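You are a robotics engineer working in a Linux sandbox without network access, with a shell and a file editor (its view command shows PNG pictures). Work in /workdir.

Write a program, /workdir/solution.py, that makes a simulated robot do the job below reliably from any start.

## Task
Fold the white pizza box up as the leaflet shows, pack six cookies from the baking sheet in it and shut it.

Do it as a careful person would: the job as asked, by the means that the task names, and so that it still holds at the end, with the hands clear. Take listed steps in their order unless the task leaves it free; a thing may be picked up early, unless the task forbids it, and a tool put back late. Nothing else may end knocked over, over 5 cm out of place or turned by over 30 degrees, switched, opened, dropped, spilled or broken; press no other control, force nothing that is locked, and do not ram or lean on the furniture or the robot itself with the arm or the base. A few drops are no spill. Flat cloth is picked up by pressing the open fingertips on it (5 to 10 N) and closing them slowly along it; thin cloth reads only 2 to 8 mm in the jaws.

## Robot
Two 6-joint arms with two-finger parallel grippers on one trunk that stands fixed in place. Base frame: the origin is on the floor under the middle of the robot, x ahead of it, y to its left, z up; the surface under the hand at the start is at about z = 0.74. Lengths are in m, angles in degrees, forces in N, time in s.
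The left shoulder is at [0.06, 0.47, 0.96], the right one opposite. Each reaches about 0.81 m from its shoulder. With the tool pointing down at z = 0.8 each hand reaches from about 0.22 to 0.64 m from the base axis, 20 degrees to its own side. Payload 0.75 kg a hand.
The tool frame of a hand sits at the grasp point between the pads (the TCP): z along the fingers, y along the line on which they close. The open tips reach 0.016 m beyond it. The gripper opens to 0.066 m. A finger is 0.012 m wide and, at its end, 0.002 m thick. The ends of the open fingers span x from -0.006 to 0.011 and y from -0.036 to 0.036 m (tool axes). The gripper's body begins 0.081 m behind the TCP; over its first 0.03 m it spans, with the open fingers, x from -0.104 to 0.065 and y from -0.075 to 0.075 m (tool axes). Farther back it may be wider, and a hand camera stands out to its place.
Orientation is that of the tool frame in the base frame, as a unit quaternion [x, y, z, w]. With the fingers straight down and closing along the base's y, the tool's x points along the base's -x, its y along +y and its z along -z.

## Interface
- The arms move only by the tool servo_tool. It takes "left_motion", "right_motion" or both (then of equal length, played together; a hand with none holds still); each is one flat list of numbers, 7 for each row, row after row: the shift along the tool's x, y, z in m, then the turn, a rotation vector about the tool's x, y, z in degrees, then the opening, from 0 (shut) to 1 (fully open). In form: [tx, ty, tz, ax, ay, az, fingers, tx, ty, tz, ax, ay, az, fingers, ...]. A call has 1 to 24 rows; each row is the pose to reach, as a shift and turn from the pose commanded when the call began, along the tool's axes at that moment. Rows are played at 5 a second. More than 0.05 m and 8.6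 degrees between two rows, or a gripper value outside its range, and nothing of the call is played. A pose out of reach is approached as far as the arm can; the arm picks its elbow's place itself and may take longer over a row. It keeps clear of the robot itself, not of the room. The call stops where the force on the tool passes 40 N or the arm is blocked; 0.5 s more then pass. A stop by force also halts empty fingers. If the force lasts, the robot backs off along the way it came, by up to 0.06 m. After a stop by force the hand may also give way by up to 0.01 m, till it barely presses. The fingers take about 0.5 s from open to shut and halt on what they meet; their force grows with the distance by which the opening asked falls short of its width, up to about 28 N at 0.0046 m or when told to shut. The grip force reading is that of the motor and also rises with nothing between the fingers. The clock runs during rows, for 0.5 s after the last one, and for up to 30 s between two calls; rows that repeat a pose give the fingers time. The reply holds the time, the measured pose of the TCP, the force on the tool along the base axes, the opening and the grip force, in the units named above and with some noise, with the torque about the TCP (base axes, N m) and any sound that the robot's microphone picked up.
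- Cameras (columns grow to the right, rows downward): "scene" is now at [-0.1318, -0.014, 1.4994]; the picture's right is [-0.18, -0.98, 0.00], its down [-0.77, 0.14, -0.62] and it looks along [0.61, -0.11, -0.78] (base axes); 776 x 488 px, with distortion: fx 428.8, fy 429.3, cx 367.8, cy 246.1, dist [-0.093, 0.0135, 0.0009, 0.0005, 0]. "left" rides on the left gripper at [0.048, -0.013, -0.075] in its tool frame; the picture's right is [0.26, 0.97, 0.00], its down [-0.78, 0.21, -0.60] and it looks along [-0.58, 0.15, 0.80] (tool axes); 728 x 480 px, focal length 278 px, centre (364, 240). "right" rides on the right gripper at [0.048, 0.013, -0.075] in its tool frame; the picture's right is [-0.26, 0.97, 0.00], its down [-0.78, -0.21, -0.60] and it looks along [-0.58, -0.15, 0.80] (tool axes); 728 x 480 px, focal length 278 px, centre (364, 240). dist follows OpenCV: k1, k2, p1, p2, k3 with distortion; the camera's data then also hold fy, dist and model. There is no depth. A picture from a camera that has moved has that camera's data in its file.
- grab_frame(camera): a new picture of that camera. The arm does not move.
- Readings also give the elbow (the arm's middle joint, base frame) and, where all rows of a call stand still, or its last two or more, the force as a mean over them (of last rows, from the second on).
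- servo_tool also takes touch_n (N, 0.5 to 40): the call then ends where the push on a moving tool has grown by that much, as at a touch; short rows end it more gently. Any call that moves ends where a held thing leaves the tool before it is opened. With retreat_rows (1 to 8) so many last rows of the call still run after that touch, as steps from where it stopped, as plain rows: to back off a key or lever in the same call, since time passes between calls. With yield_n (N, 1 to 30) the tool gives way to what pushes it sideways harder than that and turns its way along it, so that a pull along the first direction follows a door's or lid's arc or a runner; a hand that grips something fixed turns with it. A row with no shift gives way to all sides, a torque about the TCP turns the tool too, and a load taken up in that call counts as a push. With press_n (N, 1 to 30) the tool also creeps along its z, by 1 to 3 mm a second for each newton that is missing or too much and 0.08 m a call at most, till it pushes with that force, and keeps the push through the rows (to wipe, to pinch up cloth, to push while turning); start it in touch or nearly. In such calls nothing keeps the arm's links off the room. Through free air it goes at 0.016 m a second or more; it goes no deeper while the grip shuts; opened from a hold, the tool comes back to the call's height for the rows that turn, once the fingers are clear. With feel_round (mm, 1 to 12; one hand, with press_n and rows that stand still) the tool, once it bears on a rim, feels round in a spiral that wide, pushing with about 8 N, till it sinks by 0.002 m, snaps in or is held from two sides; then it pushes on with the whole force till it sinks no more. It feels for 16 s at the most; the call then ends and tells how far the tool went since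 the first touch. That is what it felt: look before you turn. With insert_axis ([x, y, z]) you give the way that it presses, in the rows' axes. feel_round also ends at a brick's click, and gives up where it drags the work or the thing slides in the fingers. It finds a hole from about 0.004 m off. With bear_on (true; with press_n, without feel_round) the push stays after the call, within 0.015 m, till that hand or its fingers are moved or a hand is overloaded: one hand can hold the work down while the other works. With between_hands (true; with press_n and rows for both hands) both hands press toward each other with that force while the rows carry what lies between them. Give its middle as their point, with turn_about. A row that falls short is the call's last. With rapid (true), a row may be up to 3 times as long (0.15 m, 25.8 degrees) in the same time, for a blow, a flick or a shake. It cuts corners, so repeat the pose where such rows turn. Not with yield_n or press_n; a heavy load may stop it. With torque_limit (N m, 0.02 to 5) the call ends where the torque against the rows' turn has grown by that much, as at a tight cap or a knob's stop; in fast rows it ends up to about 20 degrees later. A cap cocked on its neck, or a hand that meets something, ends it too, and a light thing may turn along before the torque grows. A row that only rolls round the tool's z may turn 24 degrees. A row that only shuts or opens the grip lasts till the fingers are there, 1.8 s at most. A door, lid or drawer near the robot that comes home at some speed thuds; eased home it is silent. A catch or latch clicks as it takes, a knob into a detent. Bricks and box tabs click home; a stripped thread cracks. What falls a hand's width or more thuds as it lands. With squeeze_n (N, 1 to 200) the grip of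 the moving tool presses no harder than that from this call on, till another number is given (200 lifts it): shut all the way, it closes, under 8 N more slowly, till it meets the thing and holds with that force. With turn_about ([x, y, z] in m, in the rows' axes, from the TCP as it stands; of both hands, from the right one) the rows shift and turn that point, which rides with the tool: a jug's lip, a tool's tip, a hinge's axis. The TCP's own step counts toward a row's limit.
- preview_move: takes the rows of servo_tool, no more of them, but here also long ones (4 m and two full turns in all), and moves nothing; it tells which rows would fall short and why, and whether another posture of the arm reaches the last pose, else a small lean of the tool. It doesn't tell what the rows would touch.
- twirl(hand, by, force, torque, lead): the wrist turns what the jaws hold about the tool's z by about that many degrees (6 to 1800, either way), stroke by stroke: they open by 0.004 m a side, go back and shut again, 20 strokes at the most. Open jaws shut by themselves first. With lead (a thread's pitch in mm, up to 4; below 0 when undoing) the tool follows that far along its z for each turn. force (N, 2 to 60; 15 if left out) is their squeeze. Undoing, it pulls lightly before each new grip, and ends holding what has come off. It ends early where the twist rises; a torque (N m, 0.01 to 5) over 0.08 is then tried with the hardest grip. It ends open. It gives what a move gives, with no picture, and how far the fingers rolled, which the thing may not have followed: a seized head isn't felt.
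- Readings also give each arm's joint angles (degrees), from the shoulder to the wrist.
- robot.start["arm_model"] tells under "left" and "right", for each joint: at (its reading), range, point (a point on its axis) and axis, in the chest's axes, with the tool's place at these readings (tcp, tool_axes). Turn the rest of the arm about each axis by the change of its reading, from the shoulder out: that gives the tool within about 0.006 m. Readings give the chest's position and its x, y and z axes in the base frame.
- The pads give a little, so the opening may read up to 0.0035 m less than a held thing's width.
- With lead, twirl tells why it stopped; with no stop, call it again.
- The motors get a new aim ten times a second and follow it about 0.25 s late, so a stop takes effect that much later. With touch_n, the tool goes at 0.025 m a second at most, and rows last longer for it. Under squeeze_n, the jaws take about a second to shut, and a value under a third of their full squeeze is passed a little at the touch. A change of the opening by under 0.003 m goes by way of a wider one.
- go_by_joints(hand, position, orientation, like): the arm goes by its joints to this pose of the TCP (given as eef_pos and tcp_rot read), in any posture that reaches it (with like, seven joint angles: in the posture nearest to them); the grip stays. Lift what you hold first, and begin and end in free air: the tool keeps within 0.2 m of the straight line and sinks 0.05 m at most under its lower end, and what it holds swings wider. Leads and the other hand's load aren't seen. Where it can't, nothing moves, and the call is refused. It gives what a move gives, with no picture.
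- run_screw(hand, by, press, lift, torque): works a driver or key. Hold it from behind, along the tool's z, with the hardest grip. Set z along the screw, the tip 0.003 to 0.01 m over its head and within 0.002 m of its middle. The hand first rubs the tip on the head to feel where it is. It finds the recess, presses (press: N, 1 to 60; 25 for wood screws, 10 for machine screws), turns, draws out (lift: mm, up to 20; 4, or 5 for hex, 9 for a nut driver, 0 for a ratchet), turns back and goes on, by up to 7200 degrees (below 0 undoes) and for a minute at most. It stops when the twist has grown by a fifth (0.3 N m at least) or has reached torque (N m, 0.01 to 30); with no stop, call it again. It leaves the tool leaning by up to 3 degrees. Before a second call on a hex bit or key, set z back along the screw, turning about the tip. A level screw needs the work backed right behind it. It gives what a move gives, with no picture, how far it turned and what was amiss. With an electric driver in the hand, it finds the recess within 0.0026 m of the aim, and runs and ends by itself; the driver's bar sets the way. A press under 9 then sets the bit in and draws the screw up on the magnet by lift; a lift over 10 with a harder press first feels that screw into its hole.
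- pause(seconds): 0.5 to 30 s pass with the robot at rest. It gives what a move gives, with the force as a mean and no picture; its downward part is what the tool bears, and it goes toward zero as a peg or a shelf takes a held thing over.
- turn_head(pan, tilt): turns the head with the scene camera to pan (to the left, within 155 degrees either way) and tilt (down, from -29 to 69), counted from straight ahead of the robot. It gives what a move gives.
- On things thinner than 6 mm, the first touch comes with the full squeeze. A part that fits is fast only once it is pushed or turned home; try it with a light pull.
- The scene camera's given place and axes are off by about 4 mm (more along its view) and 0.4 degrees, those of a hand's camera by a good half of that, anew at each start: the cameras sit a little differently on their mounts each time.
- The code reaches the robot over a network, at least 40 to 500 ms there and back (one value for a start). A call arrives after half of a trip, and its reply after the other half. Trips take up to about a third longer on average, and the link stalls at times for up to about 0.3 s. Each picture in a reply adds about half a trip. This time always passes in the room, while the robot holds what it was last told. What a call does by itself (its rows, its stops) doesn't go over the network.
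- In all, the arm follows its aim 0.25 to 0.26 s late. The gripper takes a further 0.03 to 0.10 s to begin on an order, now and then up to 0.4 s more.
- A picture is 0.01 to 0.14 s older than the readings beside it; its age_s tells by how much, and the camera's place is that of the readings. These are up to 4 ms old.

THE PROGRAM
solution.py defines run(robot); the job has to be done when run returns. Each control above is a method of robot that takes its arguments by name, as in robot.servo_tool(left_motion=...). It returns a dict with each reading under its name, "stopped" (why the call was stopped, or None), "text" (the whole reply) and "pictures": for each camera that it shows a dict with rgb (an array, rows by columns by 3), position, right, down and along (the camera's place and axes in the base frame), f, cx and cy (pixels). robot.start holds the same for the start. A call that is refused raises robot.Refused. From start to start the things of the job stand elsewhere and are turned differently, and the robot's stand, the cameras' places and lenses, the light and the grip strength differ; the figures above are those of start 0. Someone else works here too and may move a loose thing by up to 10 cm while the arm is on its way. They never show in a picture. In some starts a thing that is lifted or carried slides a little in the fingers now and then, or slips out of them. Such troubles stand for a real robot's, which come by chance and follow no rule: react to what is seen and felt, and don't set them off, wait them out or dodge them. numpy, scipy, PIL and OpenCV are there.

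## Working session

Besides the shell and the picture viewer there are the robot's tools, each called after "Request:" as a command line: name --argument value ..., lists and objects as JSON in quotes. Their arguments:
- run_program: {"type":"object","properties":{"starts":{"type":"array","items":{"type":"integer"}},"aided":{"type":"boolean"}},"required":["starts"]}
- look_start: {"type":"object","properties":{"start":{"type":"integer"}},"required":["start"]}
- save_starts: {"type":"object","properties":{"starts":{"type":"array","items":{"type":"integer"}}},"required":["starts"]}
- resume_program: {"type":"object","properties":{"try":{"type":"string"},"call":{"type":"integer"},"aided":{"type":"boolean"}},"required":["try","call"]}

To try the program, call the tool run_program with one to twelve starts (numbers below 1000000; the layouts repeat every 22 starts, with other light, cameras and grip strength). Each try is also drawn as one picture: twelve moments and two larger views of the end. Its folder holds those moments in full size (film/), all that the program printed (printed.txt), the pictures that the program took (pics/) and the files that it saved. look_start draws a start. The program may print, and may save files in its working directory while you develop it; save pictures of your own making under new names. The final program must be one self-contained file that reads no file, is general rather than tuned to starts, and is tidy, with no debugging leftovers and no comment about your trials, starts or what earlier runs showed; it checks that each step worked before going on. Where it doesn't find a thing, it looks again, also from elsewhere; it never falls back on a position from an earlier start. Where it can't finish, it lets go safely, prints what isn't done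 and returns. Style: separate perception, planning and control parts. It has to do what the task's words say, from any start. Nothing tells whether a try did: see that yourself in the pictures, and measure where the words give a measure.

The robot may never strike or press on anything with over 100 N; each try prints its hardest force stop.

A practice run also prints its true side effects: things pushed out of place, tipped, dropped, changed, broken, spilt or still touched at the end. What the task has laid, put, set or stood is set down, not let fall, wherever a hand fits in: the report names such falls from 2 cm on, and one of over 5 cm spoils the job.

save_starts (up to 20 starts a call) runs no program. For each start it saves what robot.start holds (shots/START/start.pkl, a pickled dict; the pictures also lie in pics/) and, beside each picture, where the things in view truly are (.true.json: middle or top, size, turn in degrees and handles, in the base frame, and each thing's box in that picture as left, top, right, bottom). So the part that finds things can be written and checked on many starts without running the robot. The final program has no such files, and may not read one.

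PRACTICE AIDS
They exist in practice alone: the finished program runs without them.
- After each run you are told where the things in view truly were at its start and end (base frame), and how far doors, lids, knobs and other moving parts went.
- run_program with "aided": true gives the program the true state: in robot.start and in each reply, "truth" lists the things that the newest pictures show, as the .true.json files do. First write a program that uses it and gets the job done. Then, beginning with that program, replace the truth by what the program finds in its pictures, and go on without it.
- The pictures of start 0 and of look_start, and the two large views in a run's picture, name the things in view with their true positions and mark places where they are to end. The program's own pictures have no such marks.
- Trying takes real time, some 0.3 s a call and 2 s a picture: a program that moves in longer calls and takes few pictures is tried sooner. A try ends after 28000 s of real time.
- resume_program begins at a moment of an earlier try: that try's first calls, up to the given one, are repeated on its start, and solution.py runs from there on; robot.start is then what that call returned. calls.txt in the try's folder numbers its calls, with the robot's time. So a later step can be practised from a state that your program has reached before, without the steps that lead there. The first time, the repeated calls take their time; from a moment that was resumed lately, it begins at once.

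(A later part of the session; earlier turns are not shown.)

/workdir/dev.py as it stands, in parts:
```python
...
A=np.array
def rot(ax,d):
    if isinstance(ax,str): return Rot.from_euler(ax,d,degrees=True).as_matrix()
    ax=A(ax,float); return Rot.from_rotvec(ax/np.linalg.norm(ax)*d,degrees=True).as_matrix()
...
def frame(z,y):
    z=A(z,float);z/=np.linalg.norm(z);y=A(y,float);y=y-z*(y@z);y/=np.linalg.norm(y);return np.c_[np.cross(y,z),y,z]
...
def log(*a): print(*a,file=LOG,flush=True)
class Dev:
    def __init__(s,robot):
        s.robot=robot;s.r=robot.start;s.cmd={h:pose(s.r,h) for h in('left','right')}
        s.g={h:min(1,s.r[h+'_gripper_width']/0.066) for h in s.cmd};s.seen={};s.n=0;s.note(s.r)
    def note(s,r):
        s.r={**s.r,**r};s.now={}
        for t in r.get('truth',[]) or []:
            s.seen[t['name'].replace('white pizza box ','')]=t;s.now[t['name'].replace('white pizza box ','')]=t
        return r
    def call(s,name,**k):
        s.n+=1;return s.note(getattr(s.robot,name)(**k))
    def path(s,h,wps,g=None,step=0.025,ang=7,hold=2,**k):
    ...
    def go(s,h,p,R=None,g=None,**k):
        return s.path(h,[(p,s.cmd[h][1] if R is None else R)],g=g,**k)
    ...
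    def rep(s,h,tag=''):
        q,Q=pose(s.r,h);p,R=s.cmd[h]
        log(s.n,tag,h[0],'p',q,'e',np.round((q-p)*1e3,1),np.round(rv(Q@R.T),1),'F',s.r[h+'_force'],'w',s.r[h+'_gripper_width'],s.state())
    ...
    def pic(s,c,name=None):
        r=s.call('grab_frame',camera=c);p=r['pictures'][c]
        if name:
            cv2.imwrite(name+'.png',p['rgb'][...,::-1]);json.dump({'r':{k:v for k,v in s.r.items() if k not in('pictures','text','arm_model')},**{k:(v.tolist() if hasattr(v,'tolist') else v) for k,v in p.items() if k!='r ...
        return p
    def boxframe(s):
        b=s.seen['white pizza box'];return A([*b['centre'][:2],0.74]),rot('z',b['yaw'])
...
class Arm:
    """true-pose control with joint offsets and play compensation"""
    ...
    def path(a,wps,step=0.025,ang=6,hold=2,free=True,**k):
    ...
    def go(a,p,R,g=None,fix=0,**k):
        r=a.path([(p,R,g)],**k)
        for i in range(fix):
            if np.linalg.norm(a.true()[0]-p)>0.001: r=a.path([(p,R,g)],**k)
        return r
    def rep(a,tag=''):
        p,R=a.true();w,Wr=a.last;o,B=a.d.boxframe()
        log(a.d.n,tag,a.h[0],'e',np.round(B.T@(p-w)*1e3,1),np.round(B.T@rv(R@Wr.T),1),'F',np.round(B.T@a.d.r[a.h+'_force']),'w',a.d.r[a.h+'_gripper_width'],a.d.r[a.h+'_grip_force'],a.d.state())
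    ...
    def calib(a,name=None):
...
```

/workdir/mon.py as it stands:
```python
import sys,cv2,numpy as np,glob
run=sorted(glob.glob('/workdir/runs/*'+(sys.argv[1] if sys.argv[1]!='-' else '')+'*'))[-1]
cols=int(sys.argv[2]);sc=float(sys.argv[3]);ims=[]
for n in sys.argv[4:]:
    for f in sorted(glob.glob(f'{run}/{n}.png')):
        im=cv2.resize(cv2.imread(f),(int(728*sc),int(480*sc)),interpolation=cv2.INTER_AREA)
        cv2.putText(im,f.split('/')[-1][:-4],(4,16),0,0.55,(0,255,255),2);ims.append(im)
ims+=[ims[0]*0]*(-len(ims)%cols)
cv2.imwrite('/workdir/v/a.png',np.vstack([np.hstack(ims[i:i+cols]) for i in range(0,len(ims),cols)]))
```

View /workdir/v/a.png

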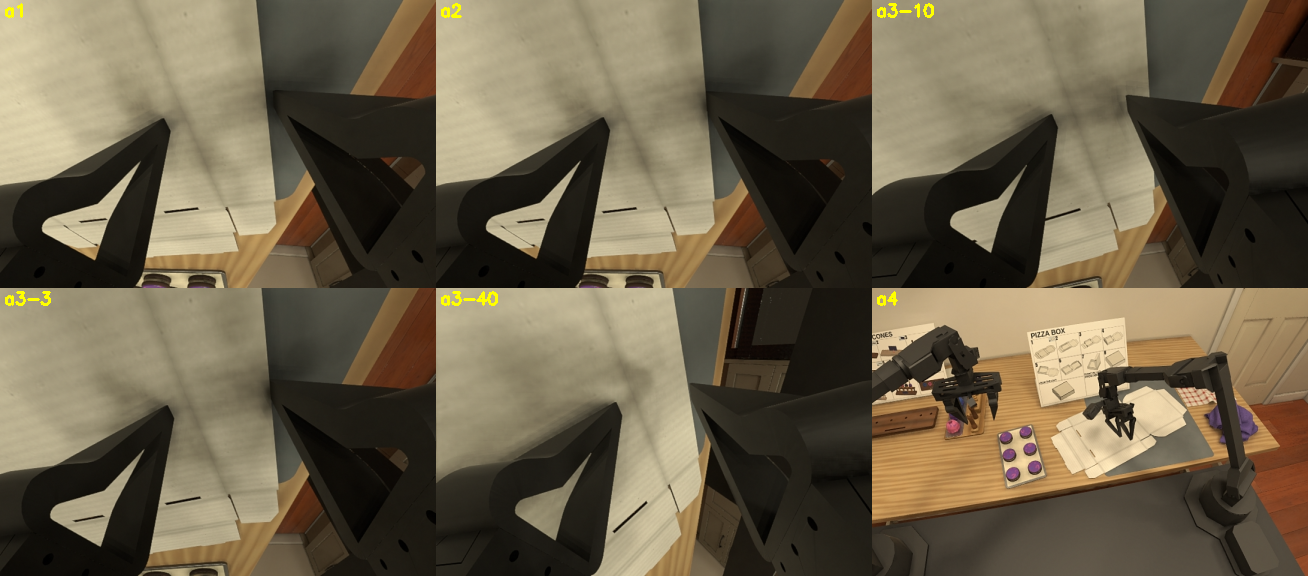

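```bash
cd /workdir; cat > solution.py <<'E'
import sys; sys.path.insert(0,'/workdir')
from dev import *
def run(robot):
    d=Dev(robot);h='right';a=Arm(d,h)
    o,B=d.boxframe()
    W=lambda *p:o+B@A(p)
    def T(tilt): return B@rot('y',tilt)@frame([0,0,-1],[1,0,0])
    def tip(p,R,y=0): return p-R@A([0.003,y,0.016])
    a.calib()
    a.go(W(0.05,-0.1,0.15),T(0));a.calib()
    for k,(sq,F,ang) in enumerate([(5,18,5),(4,14,3),(7,22,3)]):
        o,B=d.boxframe()
        R=T(1.8);PB=lambda z:W(0.0815,0,z)
        a.go(tip(PB(0.04),R,-0.033),R,g=1,fix=1);a.calib()
        a.go(tip(PB(0.010),R,-0.033),R,fix=1)
        z=0.006
        while d.r[h+'_force'][2]<F:
            z-=0.001;a.go(tip(PB(z),R,-0.033),R,free=False,hold=1)
        a.rep(f'touch {z}')
        a.go(tip(PB(z),R,-0.03),R,g=0.054/0.066,free=False,squeeze_n=sq,hold=3);a.rep('w')
        w=d.r[h+'_gripper_width']
        for t in (-20,-45):
            t0=2 if t==-20 else -20
            a.path([(tip(PB(z),T(u),-w/2),T(u),0.05/.066) for u in np.linspace(t0,t,int(25/ang)+1)[1:]],free=False,hold=1);a.rep(f't{t}')
        R=T(t);d.pic(h,f'a{k}')
        a.go(tip(PB(z+0.012),R,-w/2),R,free=False);a.rep('off')
        a.go(tip(PB(z+0.014),R,-0.033),R,g=1,free=False);a.rep('open')
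        a.go(tip(PB(0.08),R,-0.033),R);a.rep('up');d.pic('scene',f'b{k}');a.rep()
        if d.now['right side']['now']>5: break
E
```

```text
(no output)
```

Request:
run_program --starts '[0]' --aided true

```text
start 0: the program ran to its end; ended at 77 s after 61 calls; force stops 0; side effects: none; picture: runs/014_start0/film.png
truly, at the start (base frame, m): white pizza box middle [0.443, -0.223, 0.741], turned -161.0 degrees; cookie middle [0.407, 0.16, 0.753], turned -161.0 degrees; white pizza box inside top [0.443, -0.225, 0.743], turned -161.0 degrees; cookie middle [0.338, 0.068, 0.753], turned 149.0 degrees; cookie middle [0.489, 0.172, 0.753], turned -61.0 degrees; cookie middle [0.501, 0.093, 0.753], turned -11.0 degrees; cookie middle [0.419, 0.081, 0.753], turned -111.0 degrees; cookie middle [0.326, 0.148, 0.753], turned 99.0 degrees; white pizza box right front ear middle [0.288, -0.142, 0.741], turned to -0.0 degrees (shut 90.0, open 0.0); white pizza box front wall middle [0.402, -0.104, 0.741], turned to -0.0 degrees (shut 90.0, open 0.0); white pizza box wall top middle [0.393, -0.078, 0.741], turned to -0.0 degrees (shut 90.0, open 0.0); white pizza box inner wall middle [0.385, -0.053, 0.741], turned to 0.0 degrees (shut 90.0, open 0.0); white pizza box right side middle [0.329, -0.262, 0.741], turned to 0.0 degrees (shut 90.0, open 0.0); baking sheet middle [0.413, 0.12, 0.742], turned -81.0 degrees; white pizza box left front ear middle [0.516, -0.064, 0.741], turned to -0.0 degrees (shut 90.0, open 0.0); white pizza box left side middle [0.557, -0.184, 0.741], turned to 0.0 degrees (shut 90.0, open 0.0)
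truly, at the end (base frame, m): white pizza box middle [0.441, -0.225, 0.741], turned -161.0 degrees; cookie middle [0.407, 0.16, 0.753], turned -161.0 degrees; white pizza box inside top [0.441, -0.227, 0.743], turned -161.0 degrees; cookie middle [0.338, 0.068, 0.753], turned 149.0 degrees; cookie middle [0.489, 0.172, 0.753], turned -61.0 degrees; cookie middle [0.501, 0.093, 0.753], turned -11.0 degrees; cookie middle [0.419, 0.081, 0.753], turned -111.0 degrees; cookie middle [0.326, 0.148, 0.753], turned 99.0 degrees; white pizza box right side middle [0.328, -0.265, 0.75], turned to 20.1 degrees (shut 90.0, open 0.0); white pizza box right front ear middle [0.286, -0.144, 0.75], turned to -0.0 degrees (shut 90.0, open 0.0); white pizza box right back ear middle [0.37, -0.383, 0.75], turned to 0.0 degrees (shut 90.0, open 0.0); white pizza box front wall middle [0.399, -0.106, 0.742], turned to 0.1 degrees (shut 90.0, open 0.0); white pizza box back wall middle [0.482, -0.344, 0.742], turned to 0.0 degrees (shut 90.0, open 0.0); white pizza box wall top middle [0.39, -0.081, 0.742], turned to -0.0 degrees (shut 90.0, open 0.0); white pizza box inner wall middle [0.381, -0.055, 0.742], turned to -0.0 degrees (shut 90.0, open 0.0); white pizza box left side middle [0.555, -0.185, 0.742], turned to 0.0 degrees (shut 90.0, open 0.0)
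truly, parts that move: white pizza box right front ear turns from 90 (shut) to 0 (open) degrees: -0 at the start, -0 to -0 on the way, -0 at the end; white pizza box front wall turns from 90 (shut) to 0 (open) degrees: -0 at the start, -0 to 0.1 on the way, 0.1 at the end; white pizza box wall top turns from 90 (shut) to 0 (open) degrees: -0 at the start, -0 to -0 on the way, -0 at the end; white pizza box inner wall turns from 90 (shut) to 0 (open) degrees: 0 at the start, 0 to 0 on the way, -0 at the end; white pizza box right side turns from 90 (shut) to 0 (open) degrees: 0 at the start, 0 to 28.5 on the way, 20.1 at the end; white pizza box left front ear turns from 90 (shut) to 0 (open) degrees: -0 at the start, -0 to -0 on the way, -0 at the end; white pizza box left side turns from 90 (shut) to 0 (open) degrees: 0 at the start, 0 to 0 on the way, 0 at the end; white pizza box back wall turns from 90 (shut) to 0 (open) degrees: -0 at the start, -0 to 0.1 on the way, 0 at the end
```

```bash
cd /workdir; cat $(ls -d runs/*|tail -1)/log.txt | grep -v calib; python3 mon.py - 3 0.6 'a?*' 'b?'
```

```text
15 touch -0.001 r e [ 0.2 -0.4  4.6] [ 0.1  0.3 -0.4] F [ 4.  1. 20.] w 0.0648 0.0 box[0.443, -0.223, 0.741] -161.0 t0
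16 w r e [ 0.7 -0.5  4.8] [ 0.1  0.4 -0.4] F [ 8.  4. 17.] w 0.0598 4.9 box[0.443, -0.223, 0.741] -161.0 t0
17 t-20 r e [-2.7 -1.4  4.3] [ 0.1  0.9 -0.1] F [ 2. -0. 12.] w 0.0514 0.1 box[0.443, -0.223, 0.741] -161.0 t0
18 t-45 r e [-1.2 -1.2  4.2] [-0.1  0.9 -0. ] F [-0.  0. 10.] w 0.0489 0.1 box[0.441, -0.224, 0.741] -161.0 t0
20 off r e [ 2.4 -0.2 -2.3] [ 0.2 -0.4 -0. ] F [-6. -3. -4.] w 0.0499 0.1 box[0.44, -0.224, 0.741] -161.0 t0
21 open r e [ 2.4  0.3 -2.4] [ 0.4 -0.3 -0.2] F [-7. -0. -3.] w 0.066 0.1 box[0.441, -0.224, 0.741] -161.0 t0
22 up r e [ 3.2  1.2 -3.2] [ 0.5 -0.5  0. ] F [-1. -0. -3.] w 0.066 0.2 box[0.441, -0.224, 0.741] -161.0 t0
23  r e [ 3.2  1.2 -3.2] [ 0.5 -0.5  0. ] F [-1. -0. -3.] w 0.066 0.2 box[0.441, -0.224, 0.741] -161.0 t0
33 touch 0.001 r e [-1.6 -0.9  3.5] [-0.2  0.  -0. ] F [ 9.  3. 16.] w 0.0647 0.0 box[0.441, -0.224, 0.741] -161.0 t0
34 w r e [-1.1 -1.5  3.3] [-0.2  0.  -0.1] F [ 5.  2. 13.] w 0.0608 2.7 box[0.442, -0.224, 0.741] -161.0 t0
35 t-20 r e [-4.7 -2.3  2.8] [-0.2  0.4  0.3] F [ 2. -2.  6.] w 0.0506 0.6 box[0.441, -0.224, 0.741] -161.0 t0
36 t-45 r e [-3.  -2.1  2.6] [-0.1  0.6 -0. ] F [ 2. -1.  6.] w 0.0494 0.1 box[0.439, -0.225, 0.741] -161.0 t0
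38 off r e [-1.1 -0.2 -2.4] [ 0.1 -0.5 -0.3] F [-5. -1. -3.] w 0.0502 0.0 box[0.439, -0.225, 0.741] -161.0 t0
39 open r e [-1.8  0.5 -1.7] [ 0.3 -0.4 -0.3] F [-6. -2. -3.] w 0.0662 0.0 box[0.439, -0.225, 0.741] -161.0 t0
40 up r e [-2.6  0.3 -3.6] [ 0.2 -0.3 -0.1] F [ 0. -0. -3.] w 0.0662 0.0 box[0.439, -0.225, 0.741] -161.0 t0
41  r e [-2.6  0.3 -3.6] [ 0.2 -0.3 -0.1] F [ 0. -0. -3.] w 0.0662 0.0 box[0.439, -0.225, 0.741] -161.0 t0
53 touch -0.002 r e [-0.9  0.4  6.1] [-0.1  0.3  0.2] F [ 8.  2. 24.] w 0.0648 0.0 box[0.44, -0.225, 0.741] -161.0 t0
54 w r e [-0.2  0.   5.9] [-0.2  0.6  0.1] F [13.  4. 23.] w 0.0608 7.5 box[0.44, -0.225, 0.741] -161.0 t0
55 t-20 r e [-1.7 -1.3  7. ] [-0.   0.4  0.3] F [ 7.  2. 19.] w 0.059 6.9 box[0.44, -0.225, 0.741] -161.0 t0 rs=28
56 t-45 r e [-1.4 -1.6  5.2] [-0.5  0.5  0.4] F [ 1. -1. 15.] w 0.0492 0.1 box[0.44, -0.225, 0.741] -161.0 t0 rs=20
58 off r e [ 1.3 -0.3 -3.2] [-0.1 -0.5  0.4] F [-6. -1. -5.] w 0.0504 0.2 box[0.44, -0.225, 0.741] -161.0 t0 rs=20
59 open r e [ 1.9  0.5 -2.8] [ 0.2 -0.5  0.2] F [-6. -2. -3.] w 0.0658 0.0 box[0.441, -0.225, 0.741] -161.0 t0 rs=20
60 up r e [ 1.8  1.2 -2.5] [ 0.3 -0.2  0.3] F [-1. -1. -3.] w 0.0658 0.0 box[0.441, -0.225, 0.741] -161.0 t0 rs=20
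61  r e [ 1.8  1.2 -2.5] [ 0.3 -0.2  0.3] F [-1. -1. -3.] w 0.0658 0.0 box[0.441, -0.225, 0.741] -161.0 t0 rs=20
```

View /workdir/v/a.png

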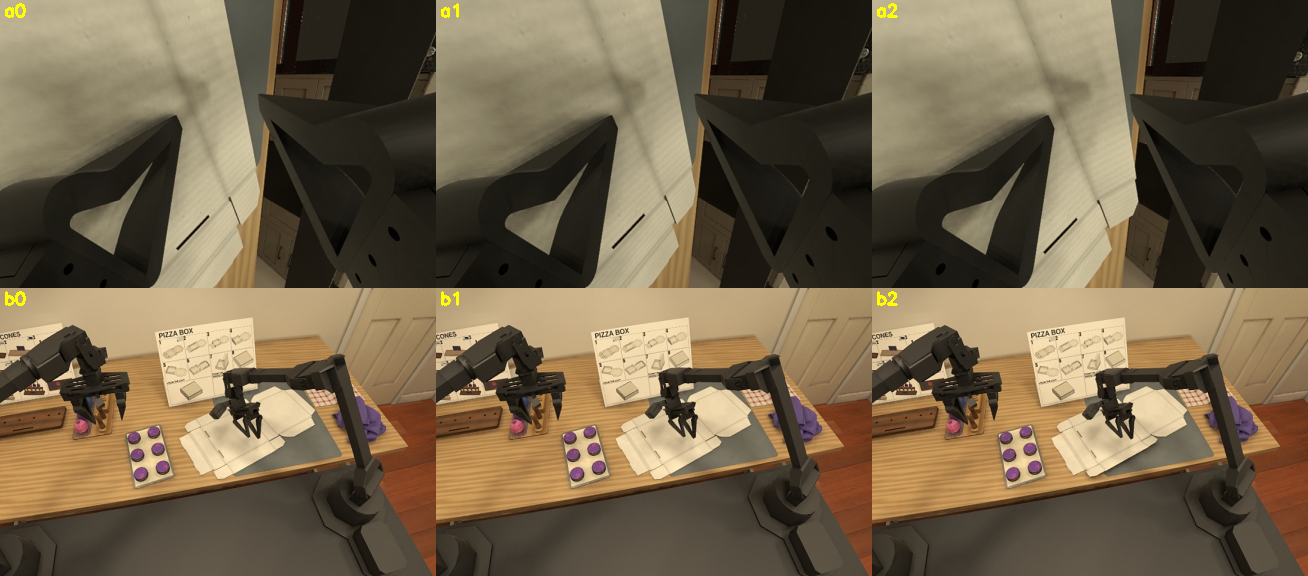

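```bash
cd /workdir
cat >> dev.py <<'E'
import pickle
def save(d,*arms):
    pickle.dump((d.seen,d.n,[{k:v for k,v in a.__dict__.items() if k!='d'} for a in arms]),open(f'state{d.n}.pkl','wb'));log('saved',d.n)
def load(robot,run,n):
    import glob
    seen,n,As=pickle.load(open(glob.glob(f'/workdir/runs/{run}*/state{n}.pkl')[0],'rb'))
    d=Dev.__new__(Dev);d.robot=robot;d.seen=seen;d.n=n;d.r={};d.note(robot.start);d.call('pause',seconds=0.5);out=[]
    for x in As: a=Arm.__new__(Arm);a.__dict__.update(x);a.d=d;out.append(a)
    return d,*out
class Fl:
    """hinge frame: x outward, z up; s=+1 if tool +y is outward"""
    def __init__(f,a,pos,yaw,s=1): f.a=a;f.pos=A([*pos,0.]);f.yaw=yaw;f.s=s;f.sync()
    def sync(f):
        o,B=f.a.d.boxframe();f.o=o+B@f.pos;f.H=B@rot('z',f.yaw)
    def R(f,t): return f.H@rot('y',-t)@frame([0,0,-1],[f.s,0,0])
    def P(f,x,z,t,w,fin=-1,y=0):
        R=f.R(t);return f.o+f.H@A([x,y,z])-R@A([0.003,fin*f.s*(w/2+.001*abs(fin)),0.016]),R
    def F(f): return f.H.T@f.a.d.r[f.a.h+'_force']
    def width(f): return f.a.d.r[f.a.h+'_gripper_width']
    def press(f,x,t,w,F,z=0.007):
        a=f.a
        while f.F()[2]<F:
            z-=0.001 if F-f.F()[2]<8 else 0.0015;a.go(*f.P(x,z,t,w),free=False,hold=1)
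        return z
    def lift(f,L,S=8,F=24,to=30,cal=True,t0=-1.8,ang=3):
        a=f.a;x=L+0.003-0.068
        a.go(*f.P(x,0.04,t0,.066),g=1,fix=1)
        if cal: a.calib()
        a.go(*f.P(x,0.010,t0,.066),fix=1)
        z=f.press(x,t0,.066,F);a.rep(f'press {z:.4f}')
        a.go(*f.P(x,z,t0,.060),g=0.054/.066,free=False,squeeze_n=S,hold=3);a.rep('sq');w=f.width()
        a.path([(*f.P(x,z,t,w),(w-0.009)/.066) for t in np.arange(t0+ang,to+.1,ang)],free=False,hold=0);a.rep('roll')
        w=f.width();a.go(*f.P(x,z+0.003,to,w),g=min(1,(w+0.006)/.066),free=False,hold=1);a.go(*f.P(x,0.02,to,w));a.rep('off')
E
cat > solution.py <<'E'
import sys; sys.path.insert(0,'/workdir')
from dev import *
def run(robot):
    d=Dev(robot);h='right';a=Arm(d,h)
    f=Fl(a,(0.0965,0),0)
    a.calib();a.go(*f.P(-0.08,0.15,0,0,0,y=-0.1));a.calib()
    f.lift(0.048);save(d,a)
    f.sync();ph=np.radians(d.seen['right side']['now'])
    x=-0.012;a.go(*f.P(x,0.03,0,.066),g=1);a.go(*f.P(x,0.01,0,.066),fix=1);z=f.press(x,0,.066,16)
    w=np.hypot(0.048*np.cos(ph)-x,0)
    a.go(*f.P(x,z,0,w),g=0.04/.066,squeeze_n=4,free=False,hold=3);a.rep('sq');d.pic(h,'a0')
    for t in (8,16,24,32):
        w=f.width();a.go(*f.P(x,z,t,w-0.002),g=0.02/.066,free=False,hold=1,ang=3);a.rep(f't{t}')
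    d.pic(h,'a1')
    w=f.width();a.go(*f.P(x,z+0.003,t,w),g=min(1,(w+0.01)/.066),free=False,hold=1);a.go(*f.P(x,0.02,t,w));a.rep('off')
    a.go(*f.P(0,0.08,0,0,0),g=1);d.pic('scene','a2');a.rep();save(d,a)
E
```

```text
(no output)
```

Request:
run_program --starts '[0]' --aided true

```text
start 0: the program ran to its end; ended at 52 s after 41 calls; force stops 0; side effects: none; picture: runs/015_start0/film.png
truly, at the start (base frame, m): white pizza box middle [0.443, -0.223, 0.741], turned -161.0 degrees; cookie middle [0.407, 0.16, 0.753], turned -161.0 degrees; white pizza box inside top [0.443, -0.225, 0.743], turned -161.0 degrees; cookie middle [0.338, 0.068, 0.753], turned 149.0 degrees; cookie middle [0.489, 0.172, 0.753], turned -61.0 degrees; cookie middle [0.501, 0.093, 0.753], turned -11.0 degrees; cookie middle [0.419, 0.081, 0.753], turned -111.0 degrees; cookie middle [0.326, 0.148, 0.753], turned 99.0 degrees; white pizza box right front ear middle [0.288, -0.142, 0.741], turned to -0.0 degrees (shut 90.0, open 0.0); white pizza box front wall middle [0.402, -0.104, 0.741], turned to -0.0 degrees (shut 90.0, open 0.0); white pizza box wall top middle [0.393, -0.078, 0.741], turned to -0.0 degrees (shut 90.0, open 0.0); white pizza box inner wall middle [0.385, -0.053, 0.741], turned to 0.0 degrees (shut 90.0, open 0.0); white pizza box right side middle [0.329, -0.262, 0.741], turned to 0.0 degrees (shut 90.0, open 0.0); baking sheet middle [0.413, 0.12, 0.742], turned -81.0 degrees; white pizza box left front ear middle [0.516, -0.064, 0.741], turned to -0.0 degrees (shut 90.0, open 0.0); white pizza box left side middle [0.557, -0.184, 0.741], turned to 0.0 degrees (shut 90.0, open 0.0)
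truly, at the end (base frame, m): white pizza box middle [0.446, -0.221, 0.741], turned -161.0 degrees; cookie middle [0.407, 0.16, 0.753], turned -161.0 degrees; white pizza box inside top [0.447, -0.222, 0.743], turned -161.0 degrees; cookie middle [0.338, 0.068, 0.753], turned 149.0 degrees; cookie middle [0.489, 0.172, 0.753], turned -61.0 degrees; cookie middle [0.501, 0.093, 0.753], turned -11.0 degrees; cookie middle [0.419, 0.081, 0.753], turned -111.0 degrees; cookie middle [0.326, 0.148, 0.753], turned 99.0 degrees; white pizza box right side middle [0.332, -0.26, 0.742], turned to 0.7 degrees (shut 90.0, open 0.0); white pizza box right front ear middle [0.291, -0.139, 0.742], turned to 0.0 degrees (shut 90.0, open 0.0); white pizza box right back ear middle [0.373, -0.378, 0.742], turned to 0.1 degrees (shut 90.0, open 0.0); white pizza box front wall middle [0.406, -0.102, 0.742], turned to 0.1 degrees (shut 90.0, open 0.0); white pizza box back wall middle [0.487, -0.34, 0.741], turned to 0.0 degrees (shut 90.0, open 0.0); white pizza box wall top middle [0.397, -0.076, 0.742], turned to -0.0 degrees (shut 90.0, open 0.0); white pizza box inner wall middle [0.388, -0.05, 0.742], turned to -0.0 degrees (shut 90.0, open 0.0); white pizza box left side middle [0.561, -0.182, 0.742], turned to 0.0 degrees (shut 90.0, open 0.0)
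truly, parts that move: white pizza box right front ear turns from 90 (shut) to 0 (open) degrees: -0 at the start, -0 to -0 on the way, 0 at the end; white pizza box front wall turns from 90 (shut) to 0 (open) degrees: -0 at the start, -0 to 0.1 on the way, 0.1 at the end; white pizza box wall top turns from 90 (shut) to 0 (open) degrees: -0 at the start, -0 to -0 on the way, -0 at the end; white pizza box inner wall turns from 90 (shut) to 0 (open) degrees: 0 at the start, 0 to 0 on the way, -0 at the end; white pizza box right side turns from 90 (shut) to 0 (open) degrees: 0 at the start, 0 to 0.7 on the way, 0.7 at the end; white pizza box left front ear turns from 90 (shut) to 0 (open) degrees: -0 at the start, -0 to -0 on the way, -0 at the end; white pizza box left side turns from 90 (shut) to 0 (open) degrees: 0 at the start, 0 to 0 on the way, 0 at the end; white pizza box back wall turns from 90 (shut) to 0 (open) degrees: -0 at the start, -0 to 0.1 on the way, 0 at the end
```

```bash
cd /workdir; cat $(ls -d runs/*|tail -1)/log.txt | grep -v calib; python3 mon.py - 3 0.6 'a?*' 'b?'
```

```text
16 press -0.0035 r e [1.1 1.  7.1] [-0.2  0.4 -0.6] F [ 8.  3. 27.] w 0.0646 0.1 box[0.443, -0.223, 0.741] -161.0 t0
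17 sq r e [1.4 0.9 7.2] [-0.1  0.3 -0.6] F [13.  4. 25.] w 0.0597 6.1 box[0.443, -0.223, 0.741] -161.0 t0
18 roll r e [-2.4 -0.5  5.9] [-0.2  0.7 -0.3] F [ 1. -0. 14.] w 0.0497 0.1 box[0.443, -0.223, 0.741] -161.0 t0
20 off r e [ 4.7  0.5 -3.7] [ 0.1 -1.  -0.1] F [-0.  0. -4.] w 0.0559 0.1 box[0.443, -0.223, 0.741] -161.0 t0
saved 20
31 sq r e [-3.9 -0.5  5.8] [-0.2  0.8 -0.6] F [ 9.  2. 19.] w 0.057 3.2 box[0.445, -0.222, 0.741] -161.0 t0
33 t8 r e [-7.5 -0.5  4.5] [-0.4  1.2 -0.2] F [ 0.  1. 10.] w 0.038 0.4 box[0.443, -0.222, 0.741] -161.0 t0 rs=1
34 t16 r e [-4.1 -0.9  4.2] [-0.1  1.  -0.1] F [ 0.  0. 10.] w 0.0199 0.0 box[0.44, -0.223, 0.741] -161.0 t0 rs=1
35 t24 r e [ 2.4 -1.5  6.4] [ 0.3 -0.2 -0. ] F [11.  1. 21.] w 0.0174 0.1 box[0.44, -0.223, 0.741] -161.0 t0 rs=1
36 t32 r e [ 3.  -1.6  7.3] [ 0.2 -0.9 -0. ] F [12.  2. 22.] w 0.0167 0.0 box[0.44, -0.223, 0.741] -161.0 t0 rs=1
39 off r e [-0.7  1.  -1.2] [-0.  -0.1 -0.5] F [-5. -1. -3.] w 0.0269 0.0 box[0.446, -0.221, 0.741] -161.0 t0 rs=1
41  r e [-1.8 -0.4  0.2] [-0.1  0.4 -0. ] F [-5. -2. -2.] w 0.0659 0.1 box[0.446, -0.221, 0.741] -161.0 t0 rs=1
saved 41
```

View /workdir/v/a.png

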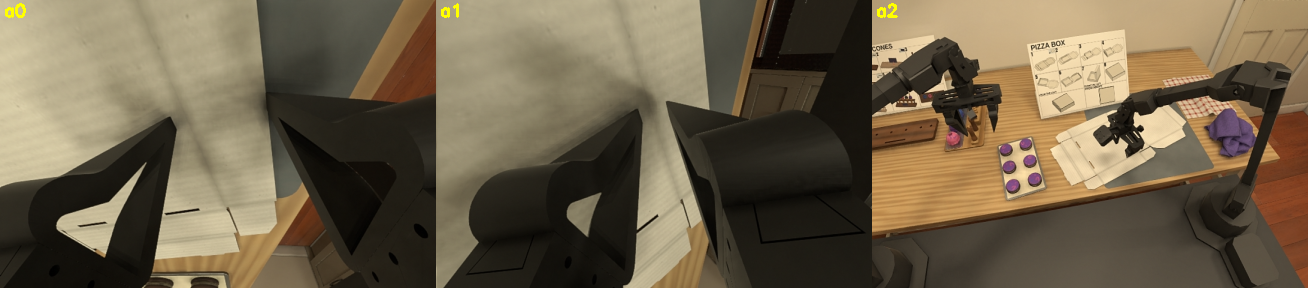

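```bash
cd /workdir; ls; cat dev.py
```

```text
__pycache__
dev.py
lay.py
mon.py
pics
rect.py
runs
shots
solution.py
start0
t1.py
t2.py
t3.py
t4.py
v
vis.py
import numpy as np, json, os, time, sys, cv2
from scipy.spatial.transform import Rotation as Rot
np.set_printoptions(precision=4,suppress=True,linewidth=200)
A=np.array
def rot(ax,d):
    if isinstance(ax,str): return Rot.from_euler(ax,d,degrees=True).as_matrix()
    ax=A(ax,float); return Rot.from_rotvec(ax/np.linalg.norm(ax)*d,degrees=True).as_matrix()
def rv(R): return Rot.from_matrix(R).as_rotvec(degrees=True)
def pose(r,h): return A(r[h+'_eef_pos']),Rot.from_quat(r[h+'_tcp_rot']).as_matrix()
DOWN=np.diag([-1,1,-1.])
def frame(z,y):
    z=A(z,float);z/=np.linalg.norm(z);y=A(y,float);y=y-z*(y@z);y/=np.linalg.norm(y);return np.c_[np.cross(y,z),y,z]
LOG=open('log.txt','a')
def log(*a): print(*a,file=LOG,flush=True)
class Dev:
    def __init__(s,robot):
        s.robot=robot;s.r=robot.start;s.cmd={h:pose(s.r,h) for h in('left','right')}
        s.g={h:min(1,s.r[h+'_gripper_width']/0.066) for h in s.cmd};s.seen={};s.n=0;s.note(s.r)
    def note(s,r):
        s.r={**s.r,**r};s.now={}
        for t in r.get('truth',[]) or []:
            s.seen[t['name'].replace('white pizza box ','')]=t;s.now[t['name'].replace('white pizza box ','')]=t
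        return r
    def call(s,name,**k):
        s.n+=1;return s.note(getattr(s.robot,name)(**k))
    def path(s,h,wps,g=None,step=0.025,ang=7,hold=2,**k):
        p0,R0=s.cmd[h];seq=[];p,R,gg=p0,R0,s.g[h]
        for w in wps:
            q,Q=A(w[0],float),w[1]; g1=w[2] if len(w)>2 else (gg if g is None else g)
            v=rv(R.T@Q);n=int(max(np.linalg.norm(q-p)/step,np.linalg.norm(v)/ang))+1
            for i in range(1,n+1): seq.append((p+(q-p)*i/n,R@Rot.from_rotvec(v*i/n,degrees=True).as_matrix(),gg+(g1-gg)*i/n if len(w)>2 else g1))
            p,R,gg=q,Q,g1
        seq+=[seq[-1]]*hold
        while seq:
            part,seq=seq[:20],seq[20:];p0,R0=s.cmd[h]
            rows=[float(x) for p,R,gg in part for x in(*(R0.T@(p-p0)),*rv(R0.T@R),min(1,max(0,gg)))]
            r=s.call('servo_tool',**{h+'_motion':rows},**k)
            s.cmd[h]=part[-1][:2];s.g[h]=part[-1][2]
            if r['stopped']:
                log('STOP',r['stopped']);s.cmd[h]=pose(r,h);break
        return r
    def go(s,h,p,R=None,g=None,**k):
        return s.path(h,[(p,s.cmd[h][1] if R is None else R)],g=g,**k)
    def jump(s,h,p,R,**k):
        r=s.call('go_by_joints',hand=h,position=[float(x) for x in p],orientation=[float(x) for x in Rot.from_matrix(R).as_quat()],**k)
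        s.cmd[h]=(A(p,float),R);return r
    def rep(s,h,tag=''):
        q,Q=pose(s.r,h);p,R=s.cmd[h]
        log(s.n,tag,h[0],'p',q,'e',np.round((q-p)*1e3,1),np.round(rv(Q@R.T),1),'F',s.r[h+'_force'],'w',s.r[h+'_gripper_width'],s.state())
    def state(s):
        o=''
        b=s.now.get('white pizza box')
        if b: o+=f"box{b['centre']} {b['yaw']} t{b['tilt']}"
        for k,t in s.now.items():
            if 'now' in t and abs(t['now'])>0.5: o+=f" {''.join(w[0] for w in k.split())}={t['now']:.0f}"
        return o
    def pic(s,c,name=None):
        r=s.call('grab_frame',camera=c);p=r['pictures'][c]
        if name:
            cv2.imwrite(name+'.png',p['rgb'][...,::-1]);json.dump({'r':{k:v for k,v in s.r.items() if k not in('pictures','text','arm_model')},**{k:(v.tolist() if hasattr(v,'tolist') else v) for k,v in p.items() if k!='rgb'}},open(name+'.json','w'))
        return p
    def boxframe(s):
        b=s.seen['white pizza box'];return A([*b['centre'][:2],0.74]),rot('z',b['yaw'])
class Kin:
    def __init__(s,start,h):
        m=start['arm_model'][h];k=[0,1,3,4,5,6]
        s.at=A(m['at'])[k];s.rng=A(m['range'])[k];s.pt=A(m['point'])[k]+start['chest position'];s.ax=A(m['axis'])[k]
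        s.ax/=np.linalg.norm(s.ax,axis=1)[:,None]
        s.p=A(m['tcp'])+start['chest position'];s.R=Rot.from_matrix(A(m['tool_axes']).T).as_matrix()
    def fk(s,q):
        R=np.eye(3);t=np.zeros(3);P=[];X=[]
        Q=Rot.from_rotvec(s.ax*(q-s.at)[:,None],degrees=True).as_matrix()
        for i in range(6):
            P.append(R@s.pt[i]+t);X.append(R@s.ax[i]);t=t+R@(s.pt[i]-Q[i]@s.pt[i]);R=R@Q[i]
        p=R@s.p+t;P=A(P);X=A(X)
        return p,R@s.R,np.c_[np.cross(X,p-P),X].T,P
    def ik(s,p,R,q):
        q=A(q,float)
        for _ in range(60):
            a,Q,J,_=s.fk(q);e=np.r_[p-a,Rot.from_matrix(R@Q.T).as_rotvec()]
            if np.abs(e).max()<2e-5: break
            dq=np.degrees(np.linalg.solve(J.T@J+1e-5*np.eye(6),J.T@e));q=np.clip(q+dq*min(1,20/np.abs(dq).max()),s.rng[:,0],s.rng[:,1])
        return q,np.abs(e).max()
def joints(r,h): return A(r[h+'_joint angles'])[[0,1,3,4,5,6]]
from scipy.optimize import least_squares
import vis
class Arm:
    """true-pose control with joint offsets and play compensation"""
    def __init__(a,d,h):
        a.d=d;a.h=h;a.K=Kin(d.robot.start,h);a.x=np.zeros(12);a.obs=[];a.s=np.zeros(6);a.g=d.g[h]
        a.read();a.qd=a.q.copy();a.cmd=a.K.fk(a.q-a.err(a.q,a.s))[:2];a.loc=np.zeros(6)
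    def read(a):
        a.q,_=a.K.ik(*pose(a.d.r,a.h),joints(a.d.r,a.h));return a.q
    def off(a): return a.x[:6]+a.loc
    def true(a): return a.K.fk(a.read()+a.off())[:2]
    def want(a): return a.K.fk(a.qd+a.off())[:2]
    def err(a,q,s):
        _,_,J,P=a.K.fk(q);lev=abs(np.cross(J[3:,1],P[4]-P[1])[2])
        up=A([-0.13,0.2,0.1,-0.05,-0.2,-0.12]);dn=A([0.12,0.2+np.clip(3.4*lev,.45,1.5),0.67,0.12,0.25,0.05])
        return (up+dn)/2+s*(up-dn)/2
    def plan(a,wps,step,ang,hold):
        p,R=a.want();g=a.g;q=a.qd;s=a.s;seq=[]
        for w in wps:
            p1,R1=A(w[0],float),w[1];g1=w[2] if len(w)>2 and w[2] is not None else g
            v=rv(R.T@R1);n=int(max(np.linalg.norm(p1-p)/step,np.linalg.norm(v)/ang))+1
            for i in range(1,n+1):
                qn,e=a.K.ik(p+(p1-p)*i/n,R@Rot.from_rotvec(v*i/n,degrees=True).as_matrix(),q+a.off());qn=qn-a.off()
                if e>1e-3: log('IK',a.h,e,qn)
                s=np.clip(s+(qn-q)/0.15,-1,1);q=qn;seq.append((*a.K.fk(q-a.err(q,s))[:2],g+(g1-g)*i/n,q,s))
            p,R,g=p1,R1,g1
        return seq+[seq[-1]]*hold
    def path(a,wps,step=0.025,ang=6,hold=2,free=True,**k):
        seq=a.plan(wps,step,ang,hold)
        while seq:
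            part,seq=seq[:24],seq[24:];p0,R0=a.cmd
            rows=[float(x) for p,R,g,*_ in part for x in(*(R0.T@(p-p0)),*rv(R0.T@R),min(1,max(0,g)))]
            if 'press_n' in k: k['insert_axis']=[float(x) for x in R0.T@[0,0,-1]]
            r=a.d.call('servo_tool',**{a.h+'_motion':rows},**k)
            a.cmd=part[-1][:2];a.g,a.qd,a.s=part[-1][2:]
            if r['stopped']:
                log('STOP',r['stopped'][:250]);a.cmd=pose(r,a.h);a.qd=a.read().copy();return r
        if free: a.cmd=a.K.fk(a.read()-a.err(a.q,a.s))[:2];a.last=a.want();a.qd=a.q.copy()
        else: a.last=a.want()
        return r
    def go(a,p,R,g=None,fix=0,**k):
        r=a.path([(p,R,g)],**k)
        for i in range(fix):
            if np.linalg.norm(a.true()[0]-p)>0.001: r=a.path([(p,R,g)],**k)
        return r
    def rep(a,tag=''):
        p,R=a.true();w,Wr=a.last;o,B=a.d.boxframe()
        log(a.d.n,tag,a.h[0],'e',np.round(B.T@(p-w)*1e3,1),np.round(B.T@rv(R@Wr.T),1),'F',np.round(B.T@a.d.r[a.h+'_force']),'w',a.d.r[a.h+'_gripper_width'],a.d.r[a.h+'_grip_force'],a.d.state())
    def cam(a,q,c,x):
        t,T=a.K.fk(q)[:2];t1,T1=a.K.fk(q+x[:6])[:2];Rd=T1@T.T
        return t1+Rd@(c.p-t+T@x[6:9]*1e-3),Rd@c.R@Rot.from_rotvec(x[9:12],degrees=True).as_matrix()
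    def calib(a,name=None):
        c=vis.Cam(a.d.pic(a.h,name));q=a.read().copy();o,B=a.d.boxframe()
        c2=vis.Cam(c.c);c2.p,c2.R=a.cam(q,c,a.x)
        p,R,n,m=vis.fit_flat(c2,o,B,**({} if len(a.obs)<2 else dict(ranges=(12,8,5,3,3))))
        if n<45 or m>0.35: log('calib bad',n,m);return
        a.obs.append((q,c,o+B@p,B@R))
        def res(x,obs):
            out=[]
            for q,c,p,R in obs:
                pc,Rc=a.cam(q,c,x);v=c.R.T@(a.K.fk(q)[0]-c.p);out+=[*(p+R@v-pc-Rc@v)*1e3,*rv(R@Rc.T)*3]
            return out
        a.x=least_squares(lambda x:np.r_[res(x,a.obs),x[:6]/4,x[6:9]/1.5,x[9:]/.2],a.x).x
        a.loc=least_squares(lambda l:np.r_[res(a.x+np.r_[l,np.zeros(6)],a.obs[-1:]),l/.6],np.zeros(6)).x
        log('calib',n,round(m,2),a.x.round(1),a.loc.round(1))
import pickle
def save(d,*arms):
    pickle.dump((d.seen,d.n,[{k:v for k,v in a.__dict__.items() if k!='d'} for a in arms]),open(f'state{d.n}.pkl','wb'));log('saved',d.n)
def load(robot,run,n):
    import glob
    seen,n,As=pickle.load(open(glob.glob(f'/workdir/runs/{run}*/state{n}.pkl')[0],'rb'))
    d=Dev.__new__(Dev);d.robot=robot;d.seen=seen;d.n=n;d.r={};d.note(robot.start);d.call('pause',seconds=0.5);out=[]
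    for x in As: a=Arm.__new__(Arm);a.__dict__.update(x);a.d=d;out.append(a)
    return d,*out
class Fl:
    """hinge frame: x outward, z up; s=+1 if tool +y is outward"""
    def __init__(f,a,pos,yaw,s=1): f.a=a;f.pos=A([*pos,0.]);f.yaw=yaw;f.s=s;f.sync()
    def sync(f):
        o,B=f.a.d.boxframe();f.o=o+B@f.pos;f.H=B@rot('z',f.yaw)
    def R(f,t): return f.H@rot('y',-t)@frame([0,0,-1],[f.s,0,0])
    def P(f,x,z,t,w,fin=-1,y=0):
        R=f.R(t);return f.o+f.H@A([x,y,z])-R@A([0.003,fin*f.s*(w/2+.001*abs(fin)),0.016]),R
    def F(f): return f.H.T@f.a.d.r[f.a.h+'_force']
    def width(f): return f.a.d.r[f.a.h+'_gripper_width']
    def press(f,x,t,w,F,z=0.007):
        a=f.a
        while f.F()[2]<F:
            z-=0.001 if F-f.F()[2]<8 else 0.0015;a.go(*f.P(x,z,t,w),free=False,hold=1)
        return z
    def lift(f,L,S=8,F=24,to=30,cal=True,t0=-1.8,ang=3):
        a=f.a;x=L+0.003-0.068
        a.go(*f.P(x,0.04,t0,.066),g=1,fix=1)
        if cal: a.calib()
        a.go(*f.P(x,0.010,t0,.066),fix=1)
        z=f.press(x,t0,.066,F);a.rep(f'press {z:.4f}')
        a.go(*f.P(x,z,t0,.060),g=0.054/.066,free=False,squeeze_n=S,hold=3);a.rep('sq');w=f.width()
        a.path([(*f.P(x,z,t,w),(w-0.009)/.066) for t in np.arange(t0+ang,to+.1,ang)],free=False,hold=0);a.rep('roll')
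        w=f.width();a.go(*f.P(x,z+0.003,to,w),g=min(1,(w+0.006)/.066),free=False,hold=1);a.go(*f.P(x,0.02,to,w));a.rep('off')
```

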